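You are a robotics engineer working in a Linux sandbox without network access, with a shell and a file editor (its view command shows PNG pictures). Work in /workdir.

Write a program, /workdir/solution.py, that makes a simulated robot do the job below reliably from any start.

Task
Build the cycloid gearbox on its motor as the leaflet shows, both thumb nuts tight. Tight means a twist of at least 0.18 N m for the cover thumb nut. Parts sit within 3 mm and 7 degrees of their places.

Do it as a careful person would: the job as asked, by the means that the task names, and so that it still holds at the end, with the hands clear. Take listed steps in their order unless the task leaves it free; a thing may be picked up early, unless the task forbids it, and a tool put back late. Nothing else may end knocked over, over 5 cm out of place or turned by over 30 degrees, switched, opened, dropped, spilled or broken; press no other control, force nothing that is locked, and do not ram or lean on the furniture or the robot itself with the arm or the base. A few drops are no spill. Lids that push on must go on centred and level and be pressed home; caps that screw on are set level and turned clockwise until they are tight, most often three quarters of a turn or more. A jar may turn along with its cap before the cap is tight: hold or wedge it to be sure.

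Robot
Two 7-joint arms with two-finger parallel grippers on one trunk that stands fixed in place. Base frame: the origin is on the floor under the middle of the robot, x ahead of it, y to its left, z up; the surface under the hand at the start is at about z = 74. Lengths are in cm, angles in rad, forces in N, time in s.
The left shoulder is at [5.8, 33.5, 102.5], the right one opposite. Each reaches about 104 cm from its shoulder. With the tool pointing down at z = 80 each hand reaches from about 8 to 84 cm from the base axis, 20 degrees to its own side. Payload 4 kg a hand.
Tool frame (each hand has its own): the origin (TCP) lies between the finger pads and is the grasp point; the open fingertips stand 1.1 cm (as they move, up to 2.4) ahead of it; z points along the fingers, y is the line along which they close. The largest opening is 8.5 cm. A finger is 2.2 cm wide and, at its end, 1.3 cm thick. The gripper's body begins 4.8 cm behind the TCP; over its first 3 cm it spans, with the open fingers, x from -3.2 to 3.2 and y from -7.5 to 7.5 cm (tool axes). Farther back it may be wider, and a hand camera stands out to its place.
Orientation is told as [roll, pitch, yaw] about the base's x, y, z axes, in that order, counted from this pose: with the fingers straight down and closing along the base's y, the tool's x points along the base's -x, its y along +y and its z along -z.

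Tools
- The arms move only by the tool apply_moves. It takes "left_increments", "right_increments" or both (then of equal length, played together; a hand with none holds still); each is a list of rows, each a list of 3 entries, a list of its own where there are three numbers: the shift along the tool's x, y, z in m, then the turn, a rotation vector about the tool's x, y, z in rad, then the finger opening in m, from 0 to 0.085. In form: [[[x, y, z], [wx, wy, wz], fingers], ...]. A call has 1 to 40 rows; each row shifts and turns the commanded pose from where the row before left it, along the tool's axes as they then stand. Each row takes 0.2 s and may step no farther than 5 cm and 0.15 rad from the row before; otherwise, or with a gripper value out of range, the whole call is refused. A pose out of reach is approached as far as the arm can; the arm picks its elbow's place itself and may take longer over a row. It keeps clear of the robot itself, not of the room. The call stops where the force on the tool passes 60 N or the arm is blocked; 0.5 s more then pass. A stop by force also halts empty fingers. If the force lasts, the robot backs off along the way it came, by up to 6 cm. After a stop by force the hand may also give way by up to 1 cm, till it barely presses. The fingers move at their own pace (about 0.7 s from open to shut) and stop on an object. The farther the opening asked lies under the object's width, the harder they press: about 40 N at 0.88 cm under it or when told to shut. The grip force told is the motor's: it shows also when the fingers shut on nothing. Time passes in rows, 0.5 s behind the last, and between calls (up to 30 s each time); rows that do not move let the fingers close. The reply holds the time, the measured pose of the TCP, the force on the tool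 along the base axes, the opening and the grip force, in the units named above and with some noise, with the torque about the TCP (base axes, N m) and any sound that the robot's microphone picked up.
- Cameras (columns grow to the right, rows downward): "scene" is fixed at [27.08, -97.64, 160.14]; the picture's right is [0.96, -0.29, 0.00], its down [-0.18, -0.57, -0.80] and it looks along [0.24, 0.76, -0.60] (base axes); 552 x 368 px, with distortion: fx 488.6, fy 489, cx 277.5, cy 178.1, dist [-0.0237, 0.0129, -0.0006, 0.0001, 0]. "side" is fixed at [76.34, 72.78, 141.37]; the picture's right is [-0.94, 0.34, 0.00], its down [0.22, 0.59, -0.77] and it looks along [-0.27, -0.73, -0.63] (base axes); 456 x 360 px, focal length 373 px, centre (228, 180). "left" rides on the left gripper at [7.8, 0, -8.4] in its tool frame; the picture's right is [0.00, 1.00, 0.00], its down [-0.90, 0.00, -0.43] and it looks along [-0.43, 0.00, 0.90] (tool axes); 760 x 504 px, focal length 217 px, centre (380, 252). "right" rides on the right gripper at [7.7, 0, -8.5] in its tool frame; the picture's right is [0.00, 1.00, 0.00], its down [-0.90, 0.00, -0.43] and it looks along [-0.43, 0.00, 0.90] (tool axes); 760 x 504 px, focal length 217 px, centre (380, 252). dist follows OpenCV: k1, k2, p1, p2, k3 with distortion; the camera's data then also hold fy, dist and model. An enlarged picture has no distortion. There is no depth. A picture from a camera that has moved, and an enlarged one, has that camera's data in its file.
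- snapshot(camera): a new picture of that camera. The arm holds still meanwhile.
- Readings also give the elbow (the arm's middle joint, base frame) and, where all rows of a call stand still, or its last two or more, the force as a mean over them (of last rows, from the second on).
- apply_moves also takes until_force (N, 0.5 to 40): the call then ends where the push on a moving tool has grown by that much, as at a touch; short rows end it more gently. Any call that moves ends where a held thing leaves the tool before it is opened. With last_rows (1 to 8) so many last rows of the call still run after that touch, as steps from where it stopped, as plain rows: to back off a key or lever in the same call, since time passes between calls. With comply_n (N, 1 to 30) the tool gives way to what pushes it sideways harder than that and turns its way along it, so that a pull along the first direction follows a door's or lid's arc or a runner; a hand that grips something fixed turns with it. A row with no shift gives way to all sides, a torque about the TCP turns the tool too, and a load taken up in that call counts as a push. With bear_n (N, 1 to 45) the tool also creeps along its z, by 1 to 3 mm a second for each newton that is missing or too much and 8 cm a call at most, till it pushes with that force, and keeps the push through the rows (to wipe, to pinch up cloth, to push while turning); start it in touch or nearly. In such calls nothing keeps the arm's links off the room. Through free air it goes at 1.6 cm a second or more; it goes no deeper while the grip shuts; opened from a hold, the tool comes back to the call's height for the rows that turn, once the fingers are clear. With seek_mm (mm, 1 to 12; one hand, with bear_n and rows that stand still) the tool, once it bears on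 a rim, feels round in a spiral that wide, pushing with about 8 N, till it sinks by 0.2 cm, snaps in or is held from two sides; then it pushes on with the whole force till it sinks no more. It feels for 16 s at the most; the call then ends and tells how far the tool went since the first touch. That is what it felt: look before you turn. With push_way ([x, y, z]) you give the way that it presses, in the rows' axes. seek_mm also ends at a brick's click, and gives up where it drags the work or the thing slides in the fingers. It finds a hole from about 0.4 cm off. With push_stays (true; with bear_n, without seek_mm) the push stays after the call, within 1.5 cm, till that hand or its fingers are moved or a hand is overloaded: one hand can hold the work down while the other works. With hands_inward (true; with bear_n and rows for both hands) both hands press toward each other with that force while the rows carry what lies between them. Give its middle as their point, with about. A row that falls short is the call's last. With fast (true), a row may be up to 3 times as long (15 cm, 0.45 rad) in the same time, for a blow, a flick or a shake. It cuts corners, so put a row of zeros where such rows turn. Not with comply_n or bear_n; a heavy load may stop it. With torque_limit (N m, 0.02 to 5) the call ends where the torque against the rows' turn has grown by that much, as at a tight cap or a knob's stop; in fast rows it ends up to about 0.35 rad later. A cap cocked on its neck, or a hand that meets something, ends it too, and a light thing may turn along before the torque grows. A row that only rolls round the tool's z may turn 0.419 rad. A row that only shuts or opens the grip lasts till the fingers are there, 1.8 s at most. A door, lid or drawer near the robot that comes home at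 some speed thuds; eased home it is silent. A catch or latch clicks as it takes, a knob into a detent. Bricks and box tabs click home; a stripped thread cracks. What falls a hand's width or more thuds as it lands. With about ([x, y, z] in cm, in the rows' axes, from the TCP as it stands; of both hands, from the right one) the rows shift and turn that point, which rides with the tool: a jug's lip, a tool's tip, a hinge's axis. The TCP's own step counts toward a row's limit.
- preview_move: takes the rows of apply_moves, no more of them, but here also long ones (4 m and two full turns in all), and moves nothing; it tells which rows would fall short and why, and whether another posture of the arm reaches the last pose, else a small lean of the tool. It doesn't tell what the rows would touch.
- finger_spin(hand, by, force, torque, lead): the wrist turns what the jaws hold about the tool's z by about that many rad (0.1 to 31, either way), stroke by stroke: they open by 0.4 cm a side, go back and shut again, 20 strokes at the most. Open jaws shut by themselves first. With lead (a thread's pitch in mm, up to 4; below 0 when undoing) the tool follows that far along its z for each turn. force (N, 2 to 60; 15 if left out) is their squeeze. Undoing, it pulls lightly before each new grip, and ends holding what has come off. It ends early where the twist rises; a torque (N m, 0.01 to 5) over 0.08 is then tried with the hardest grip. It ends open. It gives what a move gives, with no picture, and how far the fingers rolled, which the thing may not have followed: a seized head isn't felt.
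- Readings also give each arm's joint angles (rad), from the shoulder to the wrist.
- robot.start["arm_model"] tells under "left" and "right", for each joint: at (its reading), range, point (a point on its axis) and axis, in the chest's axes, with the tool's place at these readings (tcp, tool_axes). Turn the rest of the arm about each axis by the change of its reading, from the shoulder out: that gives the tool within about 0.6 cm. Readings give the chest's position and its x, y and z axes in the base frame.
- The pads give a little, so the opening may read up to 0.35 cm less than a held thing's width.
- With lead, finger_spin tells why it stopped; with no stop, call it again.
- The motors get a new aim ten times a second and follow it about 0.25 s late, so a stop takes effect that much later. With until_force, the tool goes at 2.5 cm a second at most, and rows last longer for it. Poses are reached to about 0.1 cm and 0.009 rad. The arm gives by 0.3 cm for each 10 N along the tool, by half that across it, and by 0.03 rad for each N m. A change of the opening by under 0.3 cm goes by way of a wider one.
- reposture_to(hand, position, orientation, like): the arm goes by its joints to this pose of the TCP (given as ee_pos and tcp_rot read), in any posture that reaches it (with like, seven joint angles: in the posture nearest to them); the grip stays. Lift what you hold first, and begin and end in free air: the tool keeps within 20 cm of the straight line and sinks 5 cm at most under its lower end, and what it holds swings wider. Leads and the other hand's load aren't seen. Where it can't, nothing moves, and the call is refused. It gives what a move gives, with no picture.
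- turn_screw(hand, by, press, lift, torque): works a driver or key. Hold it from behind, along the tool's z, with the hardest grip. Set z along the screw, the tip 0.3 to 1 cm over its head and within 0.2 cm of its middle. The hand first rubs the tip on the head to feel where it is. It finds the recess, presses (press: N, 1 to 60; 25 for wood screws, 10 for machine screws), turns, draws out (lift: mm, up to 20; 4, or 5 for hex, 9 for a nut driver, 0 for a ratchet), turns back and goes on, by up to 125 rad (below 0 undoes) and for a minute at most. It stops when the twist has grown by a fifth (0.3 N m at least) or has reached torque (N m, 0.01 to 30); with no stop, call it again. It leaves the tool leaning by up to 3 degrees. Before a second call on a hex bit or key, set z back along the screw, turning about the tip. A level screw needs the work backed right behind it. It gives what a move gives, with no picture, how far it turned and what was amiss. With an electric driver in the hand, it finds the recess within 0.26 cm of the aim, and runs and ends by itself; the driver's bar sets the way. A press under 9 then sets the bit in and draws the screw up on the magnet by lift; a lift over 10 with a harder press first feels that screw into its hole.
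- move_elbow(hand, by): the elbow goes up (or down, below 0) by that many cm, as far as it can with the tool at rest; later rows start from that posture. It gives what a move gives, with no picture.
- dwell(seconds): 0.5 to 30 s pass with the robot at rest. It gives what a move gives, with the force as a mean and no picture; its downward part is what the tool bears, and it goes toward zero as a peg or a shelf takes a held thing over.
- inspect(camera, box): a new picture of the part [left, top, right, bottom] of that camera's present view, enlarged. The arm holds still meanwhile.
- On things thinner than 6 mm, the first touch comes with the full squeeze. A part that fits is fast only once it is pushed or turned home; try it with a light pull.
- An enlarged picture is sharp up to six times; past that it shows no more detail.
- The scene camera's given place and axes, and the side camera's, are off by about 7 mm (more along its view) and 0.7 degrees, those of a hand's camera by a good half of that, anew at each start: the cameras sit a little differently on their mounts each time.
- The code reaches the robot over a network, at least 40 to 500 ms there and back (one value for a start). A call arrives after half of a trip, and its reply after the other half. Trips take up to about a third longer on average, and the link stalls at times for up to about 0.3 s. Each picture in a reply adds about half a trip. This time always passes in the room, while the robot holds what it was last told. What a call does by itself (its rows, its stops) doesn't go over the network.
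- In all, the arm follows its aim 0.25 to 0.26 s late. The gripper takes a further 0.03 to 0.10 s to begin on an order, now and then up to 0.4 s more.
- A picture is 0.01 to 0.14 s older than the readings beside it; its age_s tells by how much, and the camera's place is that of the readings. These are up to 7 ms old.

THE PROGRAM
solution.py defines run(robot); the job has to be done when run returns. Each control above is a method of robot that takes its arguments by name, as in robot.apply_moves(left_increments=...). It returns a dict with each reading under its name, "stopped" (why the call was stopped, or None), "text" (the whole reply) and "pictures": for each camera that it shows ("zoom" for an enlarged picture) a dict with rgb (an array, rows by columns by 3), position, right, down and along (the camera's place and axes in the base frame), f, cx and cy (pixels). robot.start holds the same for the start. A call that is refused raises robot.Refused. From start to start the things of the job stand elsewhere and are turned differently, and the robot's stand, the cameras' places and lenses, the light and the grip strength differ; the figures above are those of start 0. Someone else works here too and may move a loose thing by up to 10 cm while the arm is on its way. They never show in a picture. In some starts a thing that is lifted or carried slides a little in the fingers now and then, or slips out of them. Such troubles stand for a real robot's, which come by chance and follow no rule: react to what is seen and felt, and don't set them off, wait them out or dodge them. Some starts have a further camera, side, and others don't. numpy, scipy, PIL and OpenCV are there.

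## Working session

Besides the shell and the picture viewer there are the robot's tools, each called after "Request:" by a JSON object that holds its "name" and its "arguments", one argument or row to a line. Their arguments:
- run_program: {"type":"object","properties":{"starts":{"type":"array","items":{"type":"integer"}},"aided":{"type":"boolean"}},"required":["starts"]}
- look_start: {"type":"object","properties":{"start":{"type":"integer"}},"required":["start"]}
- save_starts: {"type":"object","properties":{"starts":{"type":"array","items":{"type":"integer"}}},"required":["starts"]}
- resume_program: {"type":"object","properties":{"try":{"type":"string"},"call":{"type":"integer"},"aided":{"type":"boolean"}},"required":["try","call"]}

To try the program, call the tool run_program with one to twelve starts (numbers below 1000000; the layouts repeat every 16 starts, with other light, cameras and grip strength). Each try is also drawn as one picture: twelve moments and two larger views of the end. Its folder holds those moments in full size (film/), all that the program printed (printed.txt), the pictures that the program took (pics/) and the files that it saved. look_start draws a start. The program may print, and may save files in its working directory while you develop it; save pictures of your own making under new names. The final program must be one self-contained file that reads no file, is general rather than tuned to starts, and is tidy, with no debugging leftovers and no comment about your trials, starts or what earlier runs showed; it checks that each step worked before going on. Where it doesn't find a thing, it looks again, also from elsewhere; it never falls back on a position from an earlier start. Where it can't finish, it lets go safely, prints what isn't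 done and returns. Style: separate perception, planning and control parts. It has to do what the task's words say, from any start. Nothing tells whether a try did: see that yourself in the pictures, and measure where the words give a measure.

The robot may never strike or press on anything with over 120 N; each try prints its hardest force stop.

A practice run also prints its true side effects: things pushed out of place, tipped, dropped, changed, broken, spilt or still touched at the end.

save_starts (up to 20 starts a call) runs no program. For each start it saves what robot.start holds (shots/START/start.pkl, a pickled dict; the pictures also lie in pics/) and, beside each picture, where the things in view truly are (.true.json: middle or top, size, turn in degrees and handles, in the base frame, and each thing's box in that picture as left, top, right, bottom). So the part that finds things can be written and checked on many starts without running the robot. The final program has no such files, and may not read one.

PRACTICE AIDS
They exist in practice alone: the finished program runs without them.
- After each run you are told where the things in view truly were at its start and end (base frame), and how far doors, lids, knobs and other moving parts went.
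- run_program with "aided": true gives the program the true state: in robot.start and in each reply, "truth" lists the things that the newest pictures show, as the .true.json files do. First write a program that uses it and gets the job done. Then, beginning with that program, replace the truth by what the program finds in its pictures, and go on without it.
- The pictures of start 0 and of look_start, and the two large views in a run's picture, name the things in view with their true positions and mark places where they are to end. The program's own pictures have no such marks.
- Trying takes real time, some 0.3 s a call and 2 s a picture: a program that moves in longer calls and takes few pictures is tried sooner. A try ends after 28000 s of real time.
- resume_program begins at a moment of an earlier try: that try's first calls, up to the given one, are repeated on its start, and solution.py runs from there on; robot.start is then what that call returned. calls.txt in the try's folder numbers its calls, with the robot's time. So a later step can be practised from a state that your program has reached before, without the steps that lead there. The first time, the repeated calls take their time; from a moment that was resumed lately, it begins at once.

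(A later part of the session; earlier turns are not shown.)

View /workdir/v/a.png

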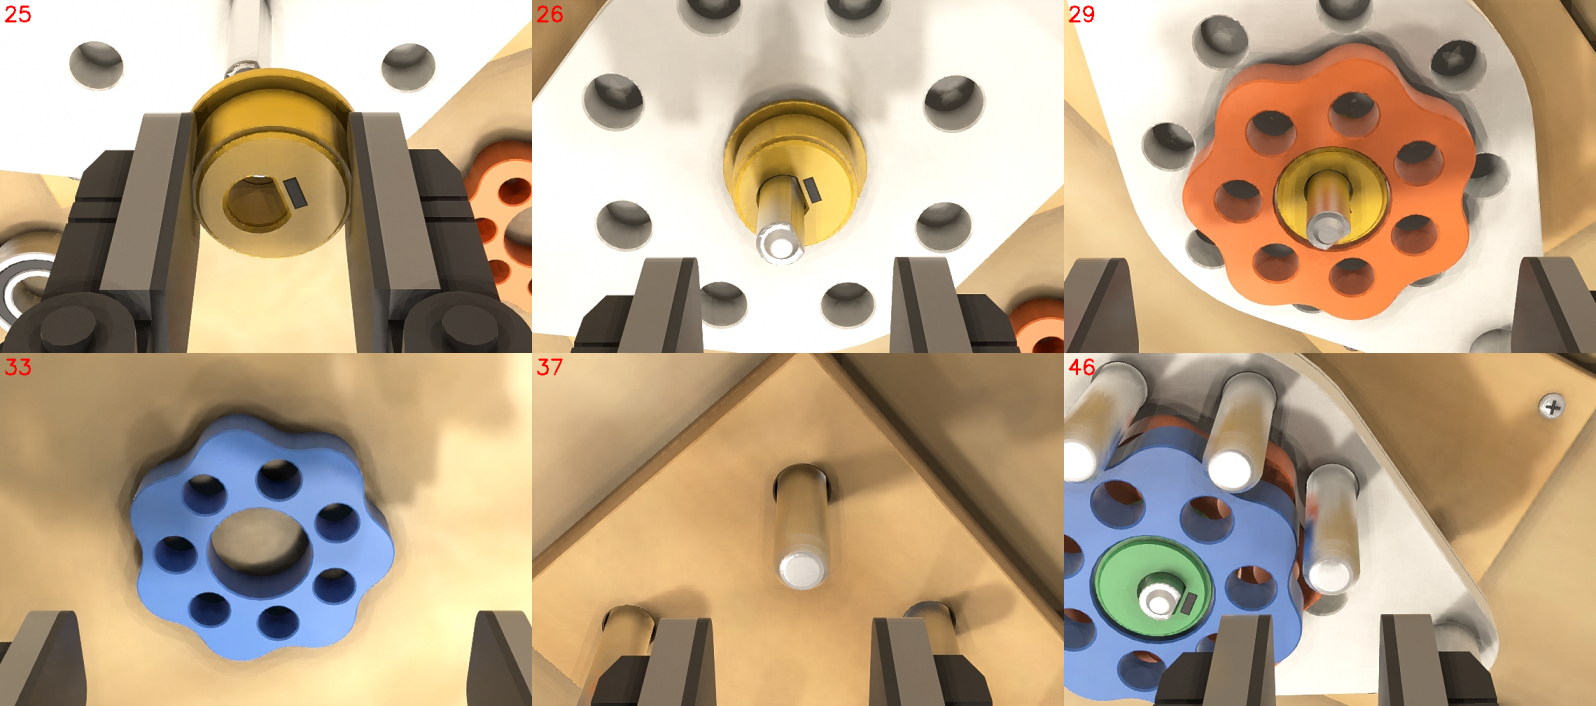

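```bash
cd /workdir; ls; wc -l src/*.py; cat mk.sh; cat dbg.py; cat probe.py; cat src/a_geometry.py src/b_shapes.py
```

```text
benches.pkl
cal0.npy
cal1.npy
dbg.py
dev.py
ed.py
fitdim.py
geo.py
lg.sh
lib0.py
mk.sh
mos.py
pics
probe.py
probe_map.py
probe_nut.py
runs
shots
show.py
solution.py
src
start0
t1.py
t10.py
t11.py
t12.py
t13.py
t14.py
t15.py
t16.py
t17.py
t18.py
t19.py
t2.py
t20.py
t21.py
t22.py
t23.py
t3.py
t4.py
t5.py
t6.py
t7.py
t8.py
t9.py
v
   94 src/a_geometry.py
  214 src/b_shapes.py
  266 src/c_vision.py
  182 src/d_survey.py
   87 src/e_reach.py
  270 src/f_plan.py
  147 src/g_control.py
  244 src/h_job.py
 1504 total
#!/bin/bash
# mk.sh UPTO [checkpoint]
( cat src/[a-h]_*.py dbg.py; echo "UPTO=$1"; echo "RESUME='$2'"; cat probe.py ) > solution.py
import pickle, time as _time
_N=[0]
_pic=Hand.picture
def _picture(self,middle,zoom):
    v=_pic(self,middle,zoom);_N[0]+=1
    import sys
    who=[];f=sys._getframe(1)
    while f and len(who)<4:
        if f.f_code.co_name not in('look','_picture'): who.append(f.f_code.co_name)
        f=f.f_back
    v.n=_N[0]
    ok,buf=cv2.imencode('.png',v.rgb)
    c=v.stated
    pickle.dump(dict(png=buf,f=v.focal,cx=v.centre[0]+.5,cy=v.centre[1]+.5,position=c[:3,3],right=c[:3,0],down=c[:3,1],along=c[:3,2],mount=self.mount,tool=v.tool,opening=self.opening,side=self.side,who=who,housing=self.housing,clock=self.reply['clock']),open('v%03d.pkl'%_N[0],'wb'))
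    return v
Hand.picture=_picture
np.set_printoptions(suppress=True,precision=3,linewidth=160)
_C=[0]
_LOG=open('log.txt','w')
def log(*a):
    print(f'[{_C[0]}]',*a,file=_LOG,flush=True)
class Counted:
    def __init__(s,r): s._r=r;s.start=r.start;s.Refused=r.Refused
    def __getattr__(s,n):
        f=getattr(s._r,n)
        def g(**k):
            _C[0]+=1;r=f(**k)
            if n not in('inspect',):
                open('replies.txt','a').write(f"[{_C[0]}] {n} {({a:(b if 'incr' not in a else len(b)) for a,b in k.items()})}\n{r['text']}\n")
            return r
        return g
def save(job,i):
    b=job.bench
    d=dict(bench=dict(b.__dict__,loose=[(t.kind.name,t.frame) for t in b.loose],fitted=[(t.kind.name,t.frame) for t in b.fitted]),i=i,calls=_C[0],n=_N[0],active=job.active and job.active.side,
        hands={h.side:{k:getattr(h,k) for k in('mount','housing','aim','grip','camera_on_tool','lens','size')} for h in job.hands},start=job.start0)
    pickle.dump(d,open(f'ck{i:02d}.pkl','wb'));log('== checkpoint',i,'call',_C[0])
def restore(robot,f):
    d=pickle.load(open(f,'rb'));now=robot.start;robot.start=d['start'];job=Job(robot);job.start0=d['start'];b=job.bench
    b.__dict__.update(d['bench']);K={k.name:k for k in KIT}
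    b.loose=[Thing(K[n],f) for n,f in d['bench']['loose']];b.fitted=[Thing(K[n],f) for n,f in d['bench']['fitted']]
    _C[0]=d['calls'];_N[0]=d['n']
    now=robot.dwell(seconds=.5)
    for h in job.hands:
        h.__dict__.update(d['hands'][h.side]);h.take_in(now)
        if h.side==d['active']: job.active=h
    return job,d['i']
def run(robot):
    robot=Counted(robot)
    t0=_time.time()
    job=Job(robot);job.start0=robot.start;job.begin()
    steps=ordered_steps(job.hands,job.bench)
    try:
        for k in range(UPTO):
            log('== step',k,round(_time.time()-t0))
            job.do(steps[k])
        job.go(job.active,rest_pose(job.active))
        log('DONE',round(_time.time()-t0))
    except Trouble as e:
        log('GAVE UP',e);print('gave up',e)
"""Builds the cycloid gearbox on its motor, in the order of the leaflet.

Lengths are in cm, angles in rad, forces in N. A pose is a 4 x 4 matrix in the base frame.
The file has five parts: geometry, perception, planning, control and the job itself.
"""
import collections
import functools
import itertools
import re

import cv2
import numpy as np
from scipy.optimize import least_squares
from scipy.spatial.transform import Rotation

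# ======================================================================================
# Geometry
# ======================================================================================

TAU = 2 * np.pi
UP = np.array([0.0, 0.0, 1.0])
FINGERS_DOWN = np.diag([-1.0, 1.0, -1.0])


def pose(position=(0, 0, 0), rotation=np.eye(3)):
    matrix = np.eye(4)
    matrix[:3, :3] = rotation
    matrix[:3, 3] = position
    return matrix


def turn(vector):
    return Rotation.from_rotvec(vector).as_matrix()


def turn_vector(rotation):
    return Rotation.from_matrix(rotation).as_rotvec()


def upright(position, yaw=0.0):
    return pose(position, turn(yaw * UP))


def shifted(frame, shift):
    return pose(frame[:3, 3] + shift, frame[:3, :3])


def raised(frame, height):
    return shifted(frame, height * UP)


def carry(frame, points):
    return np.asarray(points, float) @ frame[:3, :3].T + frame[:3, 3]


def inverse(frame):
    return np.linalg.inv(frame)


def yaw_of(frame):
    return np.arctan2(frame[1, 0] - frame[0, 1], frame[0, 0] + frame[1, 1])


def lean_of(frame):
    return np.arccos(np.clip(frame[2, 2], -1, 1))


def wrap(angle, period=TAU):
    return (angle + period / 2) % period - period / 2


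def norm(vectors):
    return np.linalg.norm(vectors, axis=-1)


def unit(vectors):
    vectors = np.asarray(vectors, float)
    return vectors / np.maximum(norm(vectors), 1e-12)[..., None]


def distance(one, other):
    """How far two poses lie apart, seen from above."""
    return norm(one[:2, 3] - other[:2, 3])


def heading(angle):
    angle = np.asarray(angle, float)
    return np.stack([np.cos(angle), np.sin(angle), np.zeros_like(angle)], -1)


def ring(radius, count, phase=0.0):
    return radius * heading(phase + np.arange(count) * TAU / count)


# ======================================================================================
# The kit: sizes and shapes. A part's frame lies under its middle, z up.
# ======================================================================================

TABLE_HEIGHT = 74.0
ECCENTRICITY = 0.2
LOBE_PITCH = TAU / 7
ROLLER_RING = 3.3
PIN_RING = 1.84
POST_OFFSET = 6.4
PLATE_HEIGHT = 6.2
POST_TOP = 3.75
STUD_TOP = 5.35
SHAFT_TOP = 3.0
ROLLER_LENGTH = 4.6
RACK_FLOOR = 0.6
RACK_SLOTS = np.array([[x, y, RACK_FLOOR] for x in (-6.3, -2.1, 2.1, 6.3) for y in (-2.5, 2.5)])


def finger_tip(opening):
    """How far the fingertips stand ahead of the TCP."""
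    return np.sqrt(5.7 ** 2 - (opening / 2 - 0.55) ** 2) - 3.3


class Shape:
    """The edges by which a thing is recognised, and the cylinders of it that hide edges."""

    def __init__(self, middle):
        self.middle = np.array([0, 0, middle], float)
        self.loops, self.shafts, self.solids = [], [], []

    def loop(self, points, outward, slopes=(0, 90), polar=0, skyline=False):
        """A level edge between two faces that slope toward `outward` by `slopes` degrees.

        `polar` is 1 where the outward side is the brighter one, -1 where it is the darker.
        A `skyline` edge counts only where it stands against the background."""
        faces = [np.sin(a) * outward + np.cos(a) * UP for a in np.radians(slopes)]
        self.loops.append((points, outward, faces, polar, skyline))
        return self

    def rim(self, radius, height, slopes=(0, 90), polar=0, at=(0, 0), count=None, skyline=False):
        outward = ring(1.0, count or int(np.clip(40 * radius, 16, 64)))
        return self.loop(radius * outward + [at[0], at[1], height], outward, slopes, polar, skyline)

    def hole(self, radius, height, polar=1, at=(0, 0), count=None):
        return self.rim(radius, height, (0, -90), polar, at, count)

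    def contour(self, points, height, slopes=(0, 90), polar=0):
        """A closed edge through `points`, which run anticlockwise."""
        along = unit(np.roll(points, -1, 0) - np.roll(points, 1, 0))
        return self.loop(points + height * UP, np.cross(along, UP), slopes, polar)

    def solid(self, radius, low, high, at=(0, 0)):
        self.solids.append((np.array(at[:2], float), radius, low, high))
        return self

    def shaft(self, radius, low, high, at=(0, 0), count=10):
        """A cylinder that is recognised by its two sides."""
        self.shafts.append((np.array([at[0], at[1], 0.0]), radius, np.linspace(low, high, count)))
        return self

    def hides(self, points, eye):
        hidden = np.zeros(len(points), bool)
        rays = eye - points
        for at, radius, low, high in self.solids:
            rise = np.where(np.abs(rays[:, 2]) < 1e-6, 1e-6, rays[:, 2])
            ends = np.sort(np.clip((np.array([low + 0.02, high - 0.02]) - points[:, 2:]) / rise[:, None], 0, 1))
            start, run = points[:, :2] - at, rays[:, :2]
            nearest = np.clip(-np.sum(start * run, 1) / np.maximum(np.sum(run * run, 1), 1e-9), *ends.T)
            hidden |= (ends[:, 1] > ends[:, 0]) & (norm(start + nearest[:, None] * run) < radius - 0.02)
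        return hidden

    def edges_from(self, eye):
        """Points, tangents, outward sides, polarities and edge numbers that face `eye`."""
        found = []
        for points, outward, faces, polar, skyline in self.loops:
            facing = np.sum(np.array(faces) * unit(eye - points), -1)
            seen = (facing.max(0) > 0.08) & ((facing.min(0) < 0.05) | (not skyline))
            found.append((points[seen], np.cross(UP, outward[seen]), outward[seen], np.full(seen.sum(), polar)))
        for at, radius, heights in self.shafts:
            offset = (eye - at)[:2]
            half = np.arccos(min(1.0, radius / max(norm(offset), 1e-6)))
            outward = np.repeat(heading(np.arctan2(offset[1], offset[0]) + np.array([-half, half])), len(heights), 0)
            points = at + radius * outward + np.tile(heights, 2)[:, None] * UP
            found.append((points, np.tile(UP, (len(points), 1)), outward, np.zeros(len(points), int)))
        groups = np.concatenate([np.full(len(item[0]), k) for k, item in enumerate(found)])
        columns = [np.concatenate(column) for column in zip(*found)] + [groups]
        seen = ~self.hides(columns[0], eye)
        return [column[seen] for column in columns]


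def cam_shape(bore):
    """The flat of the bore, and the black mark beside it, lie toward +x."""
    shape = Shape(1.2).solid(1.1, 0, 1.1)
    shape.rim(0.985, 1.2, (0, 45)).rim(1.1, 1.06, (45, 90)).rim(1.33, 0.1, (0, 90))
    arc = heading(np.linspace(0.9, TAU - 0.9, 20))
    shape.loop(0.47 * arc + [bore, 0, 1.2], arc, (0, -90), 0)
    mark = np.array([1.06 * bore + 0.54, 0, 1.21])
    for outward, half, across, count in ((0, 0.09, 0.2, 12), (np.pi, 0.09, 0.2, 12),
                                         (np.pi / 2, 0.24, 0.04, 4), (-np.pi / 2, 0.24, 0.04, 4)):
        line = np.linspace(-across, across, count)[:, None] * heading(outward + np.pi / 2)
        shape.loop(mark + half * heading(outward) + line, np.tile(heading(outward), (count, 1)), (0, 0), 1)
    return shape


def disc_shape(lobe_at_hole):
    """One of the seven holes lies toward +x."""
    angles = np.arange(126) * TAU / 126
    sign = 1 if lobe_at_hole else -1
    path = ROLLER_RING * heading(angles) + sign * ECCENTRICITY * heading(8 * angles)
    along = unit(np.roll(path, -1, 0) - np.roll(path, 1, 0))
    shape = Shape(1.0).contour(path - 0.545 * np.cross(along, UP), 1.0).hole(1.13, 1.0, 0)
    for at in ring(PIN_RING, 7):
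        shape.hole(0.45, 1.0, 0, at)
    return shape


def rhombus(end, side):
    """The outline of the housing's plate and of the cover: long along x."""
    slope = np.arccos((side - end) / POST_OFFSET)
    tip = np.array([POST_OFFSET, 0, 0])
    quarter = np.vstack([tip + end * heading(np.linspace(0, slope, 5)[:-1] + slope / 8),
                         np.linspace(tip + end * heading(slope), side * heading(slope), 14)[1:-1],
                         side * heading(np.linspace(slope, np.pi / 2, 8)[:-1])])
    half = np.vstack([quarter, quarter[::-1] * [-1, 1, 1]])
    return np.vstack([half, -half])


def housing_shape(outline=False):
    """Its frame lies on the plate at the motor's shaft; x points along the posts, as the shaft's flat does."""
    shape = Shape(0.0).solid(0.45, 0, SHAFT_TOP)
    if outline:
        shape.contour(rhombus(1.2, 4.3), 0.0)
    for at in ring(ROLLER_RING, 8):
        shape.hole(0.53, 0.0, 1, at, 24)
    for side in (-1, 1):
        shape.solid(0.85, 0, POST_TOP, (side * POST_OFFSET, 0)).solid(0.35, 0, STUD_TOP, (side * POST_OFFSET, 0))
    return shape


def cover_shape():
    shape = Shape(0.7).solid(2.2, 0, 1.8).contour(rhombus(1.2, 4.3), 0.7).rim(2.2, 1.8).hole(1.28, 1.8, 0)
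    for side in (-1, 1):
        shape.hole(0.34, 0.7, 0, (side * POST_OFFSET, 0), 24)
    return shape


def flange_shape():
    shape = Shape(2.45).solid(2.39, 2.0, 2.45).solid(0.83, 2.45, 5.65).shaft(0.84, 3.0, 5.5)
    shape.rim(2.39, 2.45).rim(2.39, 2.02, (90, 180)).rim(1.08, 2.65, (0, 90))
    return shape.rim(0.83, 5.66, (45, 90), count=64, skyline=True).rim(0.7, 5.8, (0, 45), count=64, skyline=True)


def flange_pins():
    """One of the seven pins lies toward +x; from above, only the tips of the nearest ones show."""
    shape = Shape(1.0).solid(2.45, 1.95, 2.5)
    for at in ring(PIN_RING, 7):
        shape.shaft(0.2, 0.15, 1.9, at, 36).rim(0.19, 0.08, (90, 150), at=at, count=24).solid(0.19, 0.1, 2.0, at)
    return shape


def bearing_shape():
    return Shape(1.0).rim(1.75, 1.0).rim(1.48, 1.0, (0, 0), 1).rim(1.13, 1.0, (0, 0), -1).hole(0.87, 1.0, 0)


def nut_shape():
    return Shape(1.5).rim(1.36, 1.5).rim(0.47, 1.52, (0, 0), -1, count=32).hole(0.32, 1.48, 1, count=24)


def roller_top():
    return Shape(ROLLER_LENGTH).rim(0.375, ROLLER_LENGTH, (0, 45), count=32)


def roller_shape():
    return roller_top().rim(0.5, 0.25, (90, 135), count=40).shaft(0.5, 0.4, 3.0, count=14)


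class Kind:
    """A sort of part. `body` lists its cylinders as (x, radius, low, high); it looks the same after a
    turn by `period`. The fingers take it by its `width`, with their tips `tip` over its foot.
    `top` is what shows of its shape where it stands."""

    def __init__(self, name, colour, shape, body, period, width, tip, top=None):
        self.name, self.colour, self.shape, self.top, self.body = name, colour, shape, top or shape, body
        self.period, self.width, self.tip = period, width, tip
        self.height = max(high for _, _, _, high in body)
        self.radius = max(abs(x) + radius for x, radius, _, _ in body)

    def yaws(self, step):
        """Turns that cover all ways in which it can stand."""
        return np.linspace(0, self.period, max(1, int(round(self.period / step))), endpoint=False)


def rhombus_body(low, high):
    return [(x, 4.3 - 3.1 * abs(x) / POST_OFFSET, low, high) for x in np.linspace(-POST_OFFSET, POST_OFFSET, 7)]


CAM_BODY = [(0, 1.1, 0, 1.2), (0, 1.3, 0, 0.15)]
YELLOW_CAM = Kind("yellow cam", "yellow", cam_shape(-ECCENTRICITY), CAM_BODY, TAU, 2.2, 0.35)
GREEN_CAM = Kind("green cam", "green", cam_shape(ECCENTRICITY), CAM_BODY, TAU, 2.2, 0.35)
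ORANGE_DISC = Kind("orange disc", "orange", disc_shape(True), [(0, 2.95, 0, 1)], LOBE_PITCH, 5.6, 0.25)
BLUE_DISC = Kind("blue disc", "blue", disc_shape(False), [(0, 2.95, 0, 1)], LOBE_PITCH, 5.6, 0.25)
ROLLER = Kind("roller", "grey", roller_shape(), [(0, 0.5, 0, ROLLER_LENGTH)], 0, 1.0, 3.45, roller_top())
FLANGE = Kind("flange", "red", flange_shape(), [(0, 2.4, 0, 2.45), (0, 0.85, 2.45, 5.8)], LOBE_PITCH, 1.66, 3.6)
BEARING = Kind("bearing", "grey", bearing_shape(), [(0, 1.75, 0, 1)], 0, 3.5, 0.3)
COVER = Kind("cover", "grey", cover_shape(), rhombus_body(0, 0.7) + [(0, 2.2, 0.7, 1.8)], np.pi, 4.35, 1.0)
NUT = Kind("thumb nut", "grey", nut_shape(), [(0, 1.4, 0, 1.5)], 0, 2.75, 0.3)
HOUSING = Kind("housing", "grey", housing_shape(True), rhombus_body(-PLATE_HEIGHT, 0) + [(0, 0.4, 0, SHAFT_TOP)]
               + [(x, radius, 0, top) for x in (-POST_OFFSET, POST_OFFSET)
                  for radius, top in ((0.8, POST_TOP), (0.3, STUD_TOP))], np.pi, 0, 0)
FLANGE_PINS = flange_pins()
KIT = [YELLOW_CAM, ORANGE_DISC, GREEN_CAM, BLUE_DISC] + 8 * [ROLLER] + [FLANGE, BEARING, COVER, NUT, NUT]
```

```bash
cd /workdir; cat src/c_vision.py
```

```text
# ======================================================================================
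# Perception: pictures, and fitting the edges of a known shape to them
# ======================================================================================

class View:
    """A picture and its camera. `mount` is the camera's offset from its stated place."""

    def __init__(self, picture, mount=np.zeros(6), tool=None):
        self.rgb = picture["rgb"]
        self.focal = picture["f"]
        self.centre = np.array([picture["cx"], picture["cy"]]) - 0.5
        self.stated = stated_camera(picture)
        self.tool = tool
        self.remount(mount)
        self._tones = None

    def remount(self, mount):
        self.camera = self.stated @ pose(mount[:3], turn(mount[3:]))
        self.eye = self.camera[:3, 3]
        return self

    def project(self, points):
        local = (np.asarray(points, float) - self.eye) @ self.camera[:3, :3]
        return self.centre + self.focal * local[..., :2] / np.maximum(local[..., 2:], 1e-3)

    def rays(self, pixels):
        flat = (np.asarray(pixels, float) - self.centre) / self.focal
        return np.concatenate([flat, np.ones_like(flat[..., :1])], -1) @ self.camera[:3, :3].T

    def on_level(self, pixels, height):
        rays = self.rays(pixels)
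        return self.eye + rays * (height - self.eye[2]) / np.minimum(rays[..., 2:], -1e-3)

    def cm_per_pixel(self, point):
        return ((point - self.eye) @ self.camera[:3, 2]) / self.focal

    def shows(self, pixels, border=2):
        size = np.array(self.rgb.shape[1::-1])
        return np.all((pixels >= border) & (pixels < size - border), axis=-1)

    @property
    def tones(self):
        """Log brightness, red over green and blue over green; their steps ignore the light."""
        if self._tones is None:
            level = 0.15 * float(np.median(self.rgb)) + 5
            logs = np.log(cv2.GaussianBlur(self.rgb.astype(np.float32), (0, 0), 0.8) + level)
            red, green, blue = cv2.split(logs)
            self._tones = cv2.merge([(red + green + blue) / 3, red - green, blue - green])
        return self._tones


def stated_camera(picture):
    u, _, v = np.linalg.svd(np.array([picture["right"], picture["down"], picture["along"]]).T)
    return pose(picture["position"], u @ v)


def sample(image, pixels):
    pixels = np.asarray(pixels, np.float32)
    return cv2.remap(image, pixels[..., 0], pixels[..., 1], cv2.INTER_LINEAR,
                     borderMode=cv2.BORDER_REPLICATE)


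class Outline:
    """The edges of a shape that a view can show with the shape at a given pose."""

    def __init__(self, view, shape, frame, grip=None, screens=()):
        eye = carry(inverse(frame), view.eye)
        points, tangents, sides, polar, groups = shape.edges_from(eye)
        world = carry(frame, points)
        pixels = view.project(world)
        keep = view.shows(pixels, 4)
        if grip is not None:
            keep &= ~behind_fingers(view, world, grip)
        for screen, place in screens:
            back = inverse(place)
            keep &= ~screen.hides(carry(back, world), carry(back, view.eye))
        along = unit(view.project(carry(frame, points + 0.01 * tangents)) - pixels)
        normals = np.stack([along[:, 1], -along[:, 0]], 1)
        outward = view.project(carry(frame, points + 0.01 * sides)) - pixels
        normals *= np.where(np.sum(outward * normals, 1) < 0, -1, 1)[:, None]
        self.view = view
        self.points, self.pixels, self.normals = points[keep], pixels[keep], normals[keep]
        self.polar, self.groups = polar[keep], groups[keep]

    def lock_on(self, reach):
        """Finds the picture's edge across each point, within `reach` pixels."""
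        steps = np.arange(-np.ceil(reach) - 1, np.ceil(reach) + 1.01, 0.5)
        lines = self.pixels[:, None] + steps[None, :, None] * self.normals[:, None]
        slope = 2 * np.gradient(sample(self.view.tones, lines), axis=1)
        polar = self.polar[:, None]
        strength = np.where(polar == 0, norm(slope), np.maximum(slope[..., 0] * polar, 0))
        peak = np.zeros_like(strength, bool)
        peak[:, 1:-1] = (strength[:, 1:-1] >= strength[:, :-2]) & (strength[:, 1:-1] > strength[:, 2:])
        appeal = np.sqrt(strength) * peak * np.exp(-0.5 * (steps / reach) ** 2)
        best = np.clip(appeal.argmax(1), 1, len(steps) - 2)
        rows = np.arange(len(best))
        before, top, after = (strength[rows, best + k] for k in (-1, 0, 1))
        fraction = np.clip(0.5 * (before - after) / np.minimum(before - 2 * top + after, -1e-6), -1, 1)
        self.found = self.pixels + (steps[best] + 0.5 * fraction)[:, None] * self.normals
        self.weights = np.clip((top * peak[rows, best] - 0.008) / 0.025, 0, 1)
        return self

    def misses(self, frame):
        return np.sum((self.view.project(carry(frame, self.points)) - self.found) * self.normals, 1)


def behind_fingers(view, points, grip):
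    """Which points the fingers of the camera's own hand hide, at the opening `grip`."""
    back = inverse(view.tool)
    eye, local = carry(back, view.eye), carry(back, points)
    path = local[:, None] + np.linspace(0.005, 0.6, 60)[None, :, None] * (eye - local)[:, None]
    x, y, z = np.abs(path[..., 0]), np.abs(path[..., 1]) - grip / 2, path[..., 2] - finger_tip(grip)
    finger = (x < 1.2) & (y > -0.05) & (y < 1.45) & (z < 0.1) & (z > -3.7)
    knuckle = (x < 2.1) & (y > -0.3) & (y < 3.4) & (z <= -3.5)
    body = (x < 3.3) & (path[..., 2] < -4.6)
    return np.any(finger | knuckle | body, axis=1)


def search(view, shape, frames, radius, grain=0.05, grip=None, screens=()):
    """Slides each of `frames` across the picture by up to `radius`; gives (score, pose), best first."""
    outlines = [(frame, Outline(view, shape, frame, grip, screens)) for frame in frames]
    outlines = [(frame, outline) for frame, outline in outlines if len(outline.points) >= 8]
    if not outlines:
        return []
    resolution = view.cm_per_pixel(carry(frames[0], shape.middle))
    pixels = np.vstack([outline.pixels for _, outline in outlines])
    low = np.maximum(pixels.min(0) - radius / resolution - 8, 0).astype(int)
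    high = (pixels.max(0) + radius / resolution + 9).astype(int)
    scale = min(1.0, resolution / grain)
    tones = cv2.resize(view.tones[low[1]:high[1], low[0]:high[0]], None, fx=scale, fy=scale,
                       interpolation=cv2.INTER_AREA)
    down, across = np.gradient(cv2.GaussianBlur(tones, (0, 0), 0.8), axis=(0, 1))
    span = int(np.ceil(radius * scale / resolution))

    @functools.lru_cache(None)
    def layer(direction, polar):
        cos, sin = np.float32(heading(direction * TAU / 16)[:2])
        slope = cos * across + sin * down
        strength = (norm(slope) if polar == 0 else slope[..., 0] * polar) - 0.5 * norm(sin * across - cos * down)
        return np.pad(strength / (np.abs(strength) + 0.04), span)

    results = []
    for frame, outline in outlines:
        spots = np.round((outline.pixels - low + 0.5) * scale - 0.5).astype(int)
        spots = np.clip(spots, 0, np.array(tones.shape[1::-1]) - 1)
        directions = np.round(np.arctan2(*outline.normals.T[::-1]) * 16 / TAU).astype(int) % 16
        total = np.zeros((2 * span + 1, 2 * span + 1), np.float32)
        for (u, v), direction, polar in zip(spots.tolist(), directions.tolist(), outline.polar.tolist()):
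            total += layer(direction, polar)[v:v + 2 * span + 1, u:u + 2 * span + 1]
        v, u = np.unravel_index(total.argmax(), total.shape)
        anchor = carry(frame, shape.middle)
        pixel = view.project(anchor) + (np.array([u, v]) - span) / scale
        moved = shifted(frame, view.on_level(pixel, anchor[2]) - anchor)
        results.append((float(total[v, u]) / len(spots), moved))
    return sorted(results, key=lambda result: -result[0])


def refine(views, shape, frame, spread, reaches=(0.12, 0.06, 0.035), grip=None, screens=(), prior=None,
           axes=np.eye(3)):
    """Fits the pose to the edges in `views`; gives it and the share of edges that agree with it.

    `spread` tells how far the pose may lie from `prior`: three shifts, then three turns, along `axes`."""
    prior = frame if prior is None else prior
    pivot = carry(prior, shape.middle)
    spread = np.maximum(spread, 1e-4)

    def placed(values):
        change = values * spread
        return pose(pivot + axes @ change[:3], turn(axes @ change[3:])) @ shifted(prior, -pivot)

    offsets = np.array([carry(frame, shape.middle) - pivot, turn_vector(frame[:3, :3] @ prior[:3, :3].T)])
    values = np.where(spread > 1e-4, (offsets @ axes).ravel() / spread, 0)
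    outlines = []
    for reach in (*reaches, reaches[-1]):
        outlines = [Outline(view, shape, placed(values), grip, screens) for view in views]
        outlines = [outline.lock_on(max(1.5, reach / outline.view.cm_per_pixel(pivot)))
                    for outline in outlines if len(outline.points) >= 8]
        if not outlines:
            return frame, 0.0

        def costs(change):
            trial = values + change
            terms = [trial]
            for outline in outlines:
                width = max(0.6, 0.25 * reach / outline.view.cm_per_pixel(pivot))
                miss = outline.misses(placed(trial)) / width
                terms.append(0.7 * outline.weights * np.sign(miss) * np.sqrt(np.log1p(miss ** 2)))
            return np.concatenate(terms)

        values = values + least_squares(costs, np.zeros(6), method="lm", max_nfev=80, xtol=1e-4, ftol=1e-4).x
    frame = placed(values)
    agree = [(np.abs(outline.misses(frame)) < max(1.0, 0.02 / outline.view.cm_per_pixel(pivot)))
             & (outline.weights > 0.3) for outline in outlines]
    return frame, float(np.mean(np.concatenate(agree)))


def calibrate(views, shape, frame):
    """Fits the camera's mount and the pose of a level shape to many views of it.

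    Gives both, and the typical miss in pixels."""
    outlines = []
    for view in views:
        for _, start in search(view, shape, [frame], 2.0):
            fitted, agreement = refine([view], shape, start, (0.5, 0.5, 0.5, 0, 0, 0.04), (0.2, 0.1, 0.05))
            if agreement > 0.3:
                outlines.append(Outline(view, shape, fitted).lock_on(2.5))
    if len(outlines) < 5:
        return np.zeros(6), frame, np.inf

    def misses(values):
        for outline in outlines:
            outline.view.remount(values[:6])
        terms = [outline.weights * outline.misses(upright(values[6:9], values[9])) for outline in outlines]
        return np.concatenate(terms + [values[:6] / np.repeat([1.0, 0.015], 3)])

    values = np.r_[np.zeros(6), frame[:3, 3], yaw_of(frame)]
    for width in (5.0, 0.7):
        values = least_squares(misses, values, loss="soft_l1", f_scale=width, x_scale="jac").x
    return values[:6], upright(values[6:9], values[9]), float(np.median(np.abs(misses(values))))


def edge_score(view, shape, frame, grip):
    """How well the picture shows the edges of a shape at just this pose."""
    outline = Outline(view, shape, frame, grip)
    if len(outline.points) < 8:
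        return 0.0
    across, along = (norm(np.subtract(*sample(view.tones, [outline.pixels + step, outline.pixels - step])))
                     for step in (1.5 * outline.normals, 1.5 * outline.normals[:, ::-1] * [1, -1]))
    strength = across - 0.5 * along
    return float(np.mean(strength / (np.abs(strength) + 0.1)))


def fit_pins(view, frame, grip):
    """Turns the pose of the flange so that its pins lie where the picture shows them."""
    turns = FLANGE.yaws(0.01)
    scores = np.array([edge_score(view, FLANGE_PINS, frame @ upright((0, 0, 0), yaw), grip) for yaw in turns])
    scores += 0.6 * (np.roll(scores, 1) + np.roll(scores, -1))
    return frame @ upright((0, 0, 0), wrap(turns[scores.argmax()], LOBE_PITCH))


def fit_standing(view, kind, frame, radius, grip, screens=()):
    """The score and the pose of an upright part within `radius` of `frame`."""
    keyed = kind.period > 0 and kind is not FLANGE
    turns = wrap(kind.yaws(0.1 / kind.radius), kind.period) if keyed else [0.0]
    frames = [frame @ upright((0, 0, 0), yaw) for yaw in turns]
    score, found = (search(view, kind.top, frames, radius, grip=grip, screens=screens) + [(0.0, frame)])[0]
    return score, refine([view], kind.top, found, (0.3, 0.3, 0, 0, 0, 0.1 * keyed), grip=grip, screens=screens)[0]


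def fit_in_hand(view, kind, frame, grip):
    """The score and the pose of a part that sits between the fingers about at `frame`.

    It may have slid along the pads or turned; a tall part may also have swung about the line of closing."""
    axes, pivot = view.tool[:3, :3], carry(frame, kind.shape.middle)
    tall, keyed = kind.height > 3, kind.period > 0 and kind is not FLANGE
    swings = np.arange(-3, 4) * 0.04 if tall else [0.0]
    spins = np.arange(-3, 4) * 0.08 / kind.radius if keyed else [0.0]
    frames = [pose(pivot + slide * axes[:, 0], turn(swing * axes[:, 1]) @ turn(spin * frame[:3, 2]))
              @ shifted(frame, -pivot) for slide in np.arange(-2, 3) * 0.25 for swing in swings for spin in spins]
    score, found = (search(view, kind.shape, frames, 0.14, grip=grip) + [(0.0, frame)])[0]
    level = turn(np.cross(axes[:, 2], -frame[:3, 2])) @ axes
    spread = (0.3, 0.3, 0, 0, 0.1 * tall, 0.1 * keyed)
    found = refine([view], kind.shape, found, spread, grip=grip, prior=frame, axes=level)[0]
    return score, fit_pins(view, found, grip) if kind is FLANGE else found
```

```bash
cd /workdir; cat src/d_survey.py src/e_reach.py
```

```text
# ======================================================================================
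# Perception: finding the things on the bench
# ======================================================================================

HUES = {"green": (-0.98, -0.2), "yellow": (0.04, -1.0), "orange": (0.92, -0.39), "red": (0.94, 0.35),
        "grey": (-0.47, 0.88)}
CLUTTER_SLOPE = 3.5


class TopView(View):
    """A view as its camera would take it looking straight down, with colours told from the wood's."""

    def __init__(self, view, table, grain=0.1, span=42):
        size = np.array(view.rgb.shape[1::-1])
        corners = view.on_level(np.array([[0, 0], [1, 0], [0, 1], [1, 1]]) * size, table)[:, :2]
        low, high = np.maximum(corners.min(0), view.eye[:2] - span), np.minimum(corners.max(0), view.eye[:2] + span)
        x, y = np.meshgrid(np.arange(low[0], high[0], grain), np.arange(high[1], low[1], -grain))
        ground = np.dstack([x, y, np.full_like(x, table)])
        pixels = view.project(ground)
        shrink = max(view.cm_per_pixel(ground[len(x) // 2, x.shape[1] // 2]), 1e-3) / grain
        super().__init__(dict(rgb=sample(cv2.GaussianBlur(view.rgb, (0, 0), max(0.1, 0.4 / shrink - 0.3)), pixels),
                              f=(view.eye[2] - table) / grain, cx=(view.eye[0] - low[0]) / grain + 0.5,
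                              cy=(high[1] - view.eye[1]) / grain + 0.5, position=view.eye,
                              right=[1, 0, 0], down=[0, -1, 0], along=[0, 0, -1]))
        self.table, self.grain, self.valid = table, grain, view.shows(pixels)
        seen = self.tones[self.valid][::7]
        wood = np.median(seen, 0)
        for _ in range(3):
            wood = np.median(seen[np.argsort(norm((seen - wood)[:, 1:]))[:len(seen) // 2]], 0)
        self.colours = self.tones - wood
        self.wood = self.valid & (norm(self.colours[..., 1:]) < 0.115) & (self.colours[..., 0] > -0.8)

    def shows(self, pixels, border=2):
        spots = np.clip(np.round(pixels).astype(int), 0, np.array(self.valid.shape[::-1]) - 1)
        return super().shows(pixels, border) & self.valid[spots[..., 1], spots[..., 0]]

    def patches(self):
        """Each patch that is not wood: colour, area, middle pixel, and the share of wood around it."""
        patches, chroma = [], self.colours[..., 1:]
        hue = (chroma @ np.array(list(HUES.values())).T).argmax(-1)
        for number, colour in enumerate(HUES):
            mask = self.valid & (hue == number) & (norm(chroma) > (0.115 if colour == "grey" else 0.2))
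            count, labels, boxes, middles = cv2.connectedComponentsWithStats(mask.astype(np.uint8))
            for label in np.flatnonzero(boxes[1:, 4] * self.grain ** 2 > 0.15) + 1:
                left, top, width, height, area = boxes[label]
                window = np.s_[max(0, top - 9):top + height + 9, max(0, left - 9):left + width + 9]
                inside = (labels[window] == label).astype(np.uint8)
                around = cv2.dilate(inside, np.ones((17, 17))) > cv2.dilate(inside, np.ones((7, 7)))
                vivid = np.percentile(norm(chroma[window][inside > 0]), 80)
                patches.append(Patch("blue" if colour == "grey" and vivid > 0.38 else colour, area * self.grain ** 2,
                                     middles[label], self.grain * max(width, height),
                                     self.wood[window][around].mean() if around.any() else 0.0))
        return patches


Patch = collections.namedtuple("Patch", "colour area middle length wood")
Sighting = collections.namedtuple("Sighting", "score kind frame")
PATCH_AREAS = {YELLOW_CAM: (2.5, 10), GREEN_CAM: (2.5, 10), ORANGE_DISC: (10, 36), BLUE_DISC: (14, 160),
               FLANGE: (12, 45), BEARING: (6, 16), NUT: (3, 11), COVER: (55, 300), HOUSING: (55, 300)}


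def sightings(top):
    """Tries the shape of each kind on each patch of its colour and size."""
    found = []
    for patch, (kind, (least, most)) in itertools.product(top.patches, PATCH_AREAS.items()):
        if patch.colour == kind.colour and least < patch.area < most and patch.wood > 0.25:
            foot = top.table + (PLATE_HEIGHT if kind is HOUSING else 0)
            middle = top.on_level(patch.middle, foot + kind.shape.middle[2]) - kind.shape.middle
            frames = [upright(middle, yaw) for yaw in kind.yaws(0.3 / kind.radius)]
            radius = 1.2 + max(0.0, patch.length / 2 - 0.7 * kind.radius) * (kind.radius > 2.5)
            found += [Sighting(score, kind, frame) for score, frame in search(top, kind.shape, frames, radius, 0.1)[:1]
                      if score > (0.62 if kind is BEARING else 0.46)]
    return sorted(found, key=lambda sighting: -sighting.score)


def roller_tops(top, height):
    return [top.on_level(patch.middle, height) for patch in top.patches
            if patch.colour == "grey" and patch.area < 2.0 and patch.wood > 0.6]


def fit_rack(tops, table):
    """The pose of the rack whose slots lie under most of `tops`, and how many slots those are."""
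    tops, slots = np.reshape(tops, (-1, 3))[:, :2] @ [1, 1j], RACK_SLOTS[:, :2] @ [1, 1j]
    best = None, 0, 0
    for first, second in itertools.permutations(tops, 2):
        for one, other in ((0, 6), (0, 4), (2, 6)):
            spin = (second - first) / (slots[other] - slots[one])
            if abs(abs(spin) - 1) < 0.08:
                gaps = np.abs((slots - slots[one])[:, None] * spin + first - tops)
                near = gaps.min(1) < 0.8
                merit = near.sum() - 0.1 * gaps.min(1)[near].sum()
                if merit > best[2]:
                    best = (slots[near], tops[gaps.argmin(1)[near]]), near.sum(), merit
    if best[0] is None:
        return None, 0
    model, seen = best[0]
    yaw = np.angle(np.sum((seen - seen.mean()) * np.conj(model - model.mean())))
    middle = seen.mean() - model.mean() * np.exp(1j * yaw)
    return upright([middle.real, middle.imag, table], yaw), best[1]


class Thing:
    def __init__(self, kind, frame):
        self.kind, self.frame = kind, frame


class Bench:
    """What is known of the bench: the housing, the rack, the loose things and the bare wood."""

    CELL = 0.5
    GRID = np.dstack(np.meshgrid(np.arange(30, 115, CELL), np.arange(-75, 75, CELL), indexing="ij"))

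    def __init__(self):
        self.table = TABLE_HEIGHT
        self.housing = self.rack = None
        self.loose, self.fitted = [], []
        self.wood = np.zeros(self.GRID.shape[:2], bool)
        self.clutter = np.zeros(self.GRID.shape[:2], np.float32)
        self.margin = np.zeros(self.GRID.shape[:2], np.float32)

    def take_in(self, views):
        """Updates the bench from wide views; gives the loose things that they show."""
        tops = [TopView(view, self.table) for view in views]
        found = sorted((sighting for top in tops for sighting in sightings(top)), key=lambda s: -s.score)
        if self.housing is None:
            self.housing = next((sighting.frame for sighting in found if sighting.kind is HOUSING), None)
        if self.rack is None:
            self.find_rack(tops)
        ground = np.dstack([self.GRID, np.full(self.GRID.shape[:2], self.table)])
        for top in tops:
            pixels = top.project(ground)
            self.wood |= top.shows(pixels) & (sample(top.wood.astype(np.float32), pixels) > 0.99)
        seen = []
        for _, kind, frame in found:
            distinct = all(distance(frame, thing.frame) > kind.radius + 0.5 for thing in seen if thing.kind is kind)
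            room = KIT.count(kind) - sum(thing.kind is kind for thing in seen + self.fitted)
            if distinct and room > 0 and (self.housing is None or distance(frame, self.housing) > 5.0):
                seen.append(self.note(kind, frame, seen))
        self.map_surroundings()
        return seen

    def map_surroundings(self):
        """Works out `margin`, the way to the nearest edge of the wood, and `clutter`, the height that
        foreign things on the bench are taken to have."""
        for thing in self.loose + [Thing(HOUSING, self.housing)] * (self.housing is not None):
            self.wood |= norm(self.GRID - thing.frame[:2, 3]) < thing.kind.radius + 1.0
        _, labels, boxes, _ = cv2.connectedComponentsWithStats((~self.wood).astype(np.uint8), connectivity=4)
        foreign = ~self.wood & (boxes[:, 2:4].max(1) * self.CELL > 12)[labels]
        bare = cv2.morphologyEx((~foreign).astype(np.uint8), cv2.MORPH_OPEN, np.ones((9, 9)))
        _, labels, boxes, _ = cv2.connectedComponentsWithStats(bare, connectivity=4)
        bare[(boxes[:, 4] * self.CELL ** 2 < 300)[labels]] = 0
        self.margin = self.CELL * cv2.distanceTransform(bare, cv2.DIST_L2, 5)
        if bare.any():
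            bench = cv2.fillConvexPoly(np.zeros_like(bare), cv2.convexHull(cv2.findNonZero(bare)), 1)
            depth = self.CELL * cv2.distanceTransform(1 - bare, cv2.DIST_L2, 5)
            self.clutter = CLUTTER_SLOPE * np.maximum(depth - self.CELL, 0) * bench

    def note(self, kind, frame, taken):
        """Files a sighting under the thing that it shows, which may be a new one."""
        others = [thing for thing in self.loose if thing.kind is kind and thing not in taken]
        thing = min(others, key=lambda other: distance(other.frame, frame), default=None)
        unknown = KIT.count(kind) - sum(other.kind is kind for other in self.loose + self.fitted)
        if thing is None or (unknown > 0 and distance(thing.frame, frame) > 3.0):
            thing = Thing(kind, frame)
            self.loose.append(thing)
        thing.frame = frame
        return thing

    def find_rack(self, tops):
        level = self.table + RACK_FLOOR + ROLLER_LENGTH
        rack, count = max((fit_rack(roller_tops(top, level), self.table) for top in tops), key=lambda fit: fit[1])
        if count >= 6:
            self.rack = rack
            self.loose += [Thing(ROLLER, rack @ pose(slot)) for slot in RACK_SLOTS]

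    def missing(self):
        """The names of what has not been seen."""
        known = collections.Counter(thing.kind for thing in self.loose + self.fitted)
        return [kind.name for kind in collections.Counter(KIT) - known] + [HOUSING.name] * (self.housing is None)


# ======================================================================================
# Planning: what an arm reaches, and where the hand has room
# ======================================================================================

SIDES = {"right": -1, "left": 1}
WRIST_TO_TCP = 31.0
ARM_SPAN = 71.3


def tool_pose(position, yaw=0.0, tilt=(0, 0, 0)):
    """Fingers down, turned by `yaw` about the vertical, then tilted by the turn vector `tilt`."""
    return pose(position, turn(tilt) @ turn(yaw * UP) @ FINGERS_DOWN)


def tool_angles(tool):
    axis = np.cross(-UP, tool[:3, 2])
    tilt = unit(axis) * np.arccos(np.clip(-tool[2, 2], -1, 1))
    return yaw_of(turn(-tilt) @ tool[:3, :3] @ FINGERS_DOWN), tilt


def tilt_toward(direction, angle):
    """The tilt that makes the fingers point toward the level `direction`."""
    return angle * unit(np.cross(direction, UP))


class Reach:
    """The poses that one arm can take with its elbow up."""

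    def __init__(self, side, start):
        self.sign = SIDES[side]
        chest = pose(start["chest position"], np.array(start["chest axes"]).T)
        self.shoulder = carry(chest, start["arm_model"][side]["point"][1])

    def wrist(self, tool):
        return tool[:3, 3] - WRIST_TO_TCP * tool[:3, 2] - self.shoulder

    def bearing(self, point):
        return np.arctan2(*(point - self.shoulder)[1::-1])

    def middle_yaw(self, tool):
        """The hand's yaw with the last joint in the middle of its range."""
        return np.arctan2(*self.wrist(tool)[1::-1]) + self.sign * 3.0

    def roll(self, tool):
        """About how far the last joint is from the middle of its range."""
        return wrap(tool_angles(tool)[0] - self.middle_yaw(tool))

    def allows(self, tool, roll_limit=2.65):
        wrist = self.wrist(tool)
        span = norm(wrist)
        if not 30 < span < ARM_SPAN or abs(self.roll(tool)) > roll_limit:
            return False
        sag = np.arccos(np.clip((span ** 2 + 31.4 ** 2 - 42.1 ** 2) / (2 * span * 31.4), -1, 1))
        forearm = turn(sag * unit(np.cross(UP, wrist))) @ unit(wrist)
        return forearm @ tool[:3, 2] > np.cos(1.85)

    def drawn_in(self, tool):
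        """`tool`, drawn toward the shoulder as far as it must be to lie within reach."""
        wrist = self.wrist(tool)
        excess = norm(wrist[:2]) - np.sqrt(max((ARM_SPAN - 0.1) ** 2 - wrist[2] ** 2, 1.0))
        return shifted(tool, -max(0.0, excess) * unit(wrist * [1, 1, 0]))

    def vantages(self, point, spot, rolls=(0.0,), lean=(0, 0, 0)):
        """Poses within reach that have `point` at `spot` of the tool's frame; the least tilted first."""
        bearing = self.bearing(point)
        for tilt, roll in itertools.product(np.arange(0, 0.8, 0.05), rolls):
            tool = tool_pose((0, 0, 0), bearing + 3.0 * self.sign + roll, lean + tilt_toward(heading(bearing), tilt))
            tool = shifted(tool, point - carry(tool, spot))
            if self.allows(tool):
                yield tool

    def between(self, start, end, yaw, pace, turn_pace=0.14):
        """Poses from `start`, where the hand's yaw is `yaw`, to `end`; and its yaw there.

        The hand rolls the way round that the last joint has room for."""
        tilt, (new_yaw, new_tilt) = tool_angles(start)[1], tool_angles(end)
        if abs(wrap(new_yaw - yaw)) < 0.2:
            new_yaw = yaw + wrap(new_yaw - yaw)
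        else:
            new_yaw = self.middle_yaw(end) + self.roll(end)
        shift = end[:3, 3] - start[:3, 3]
        swing = np.hypot(new_yaw - yaw, norm(new_tilt - tilt)) * (1 + 0.3 * max(norm(tilt), norm(new_tilt)))
        count = max(1, int(np.ceil(max(norm(shift) / pace, swing / turn_pace))))
        return [tool_pose(start[:3, 3] + part * shift, yaw + part * (new_yaw - yaw), tilt + part * (new_tilt - tilt))
                for part in np.arange(1, count + 1) / count], new_yaw
```

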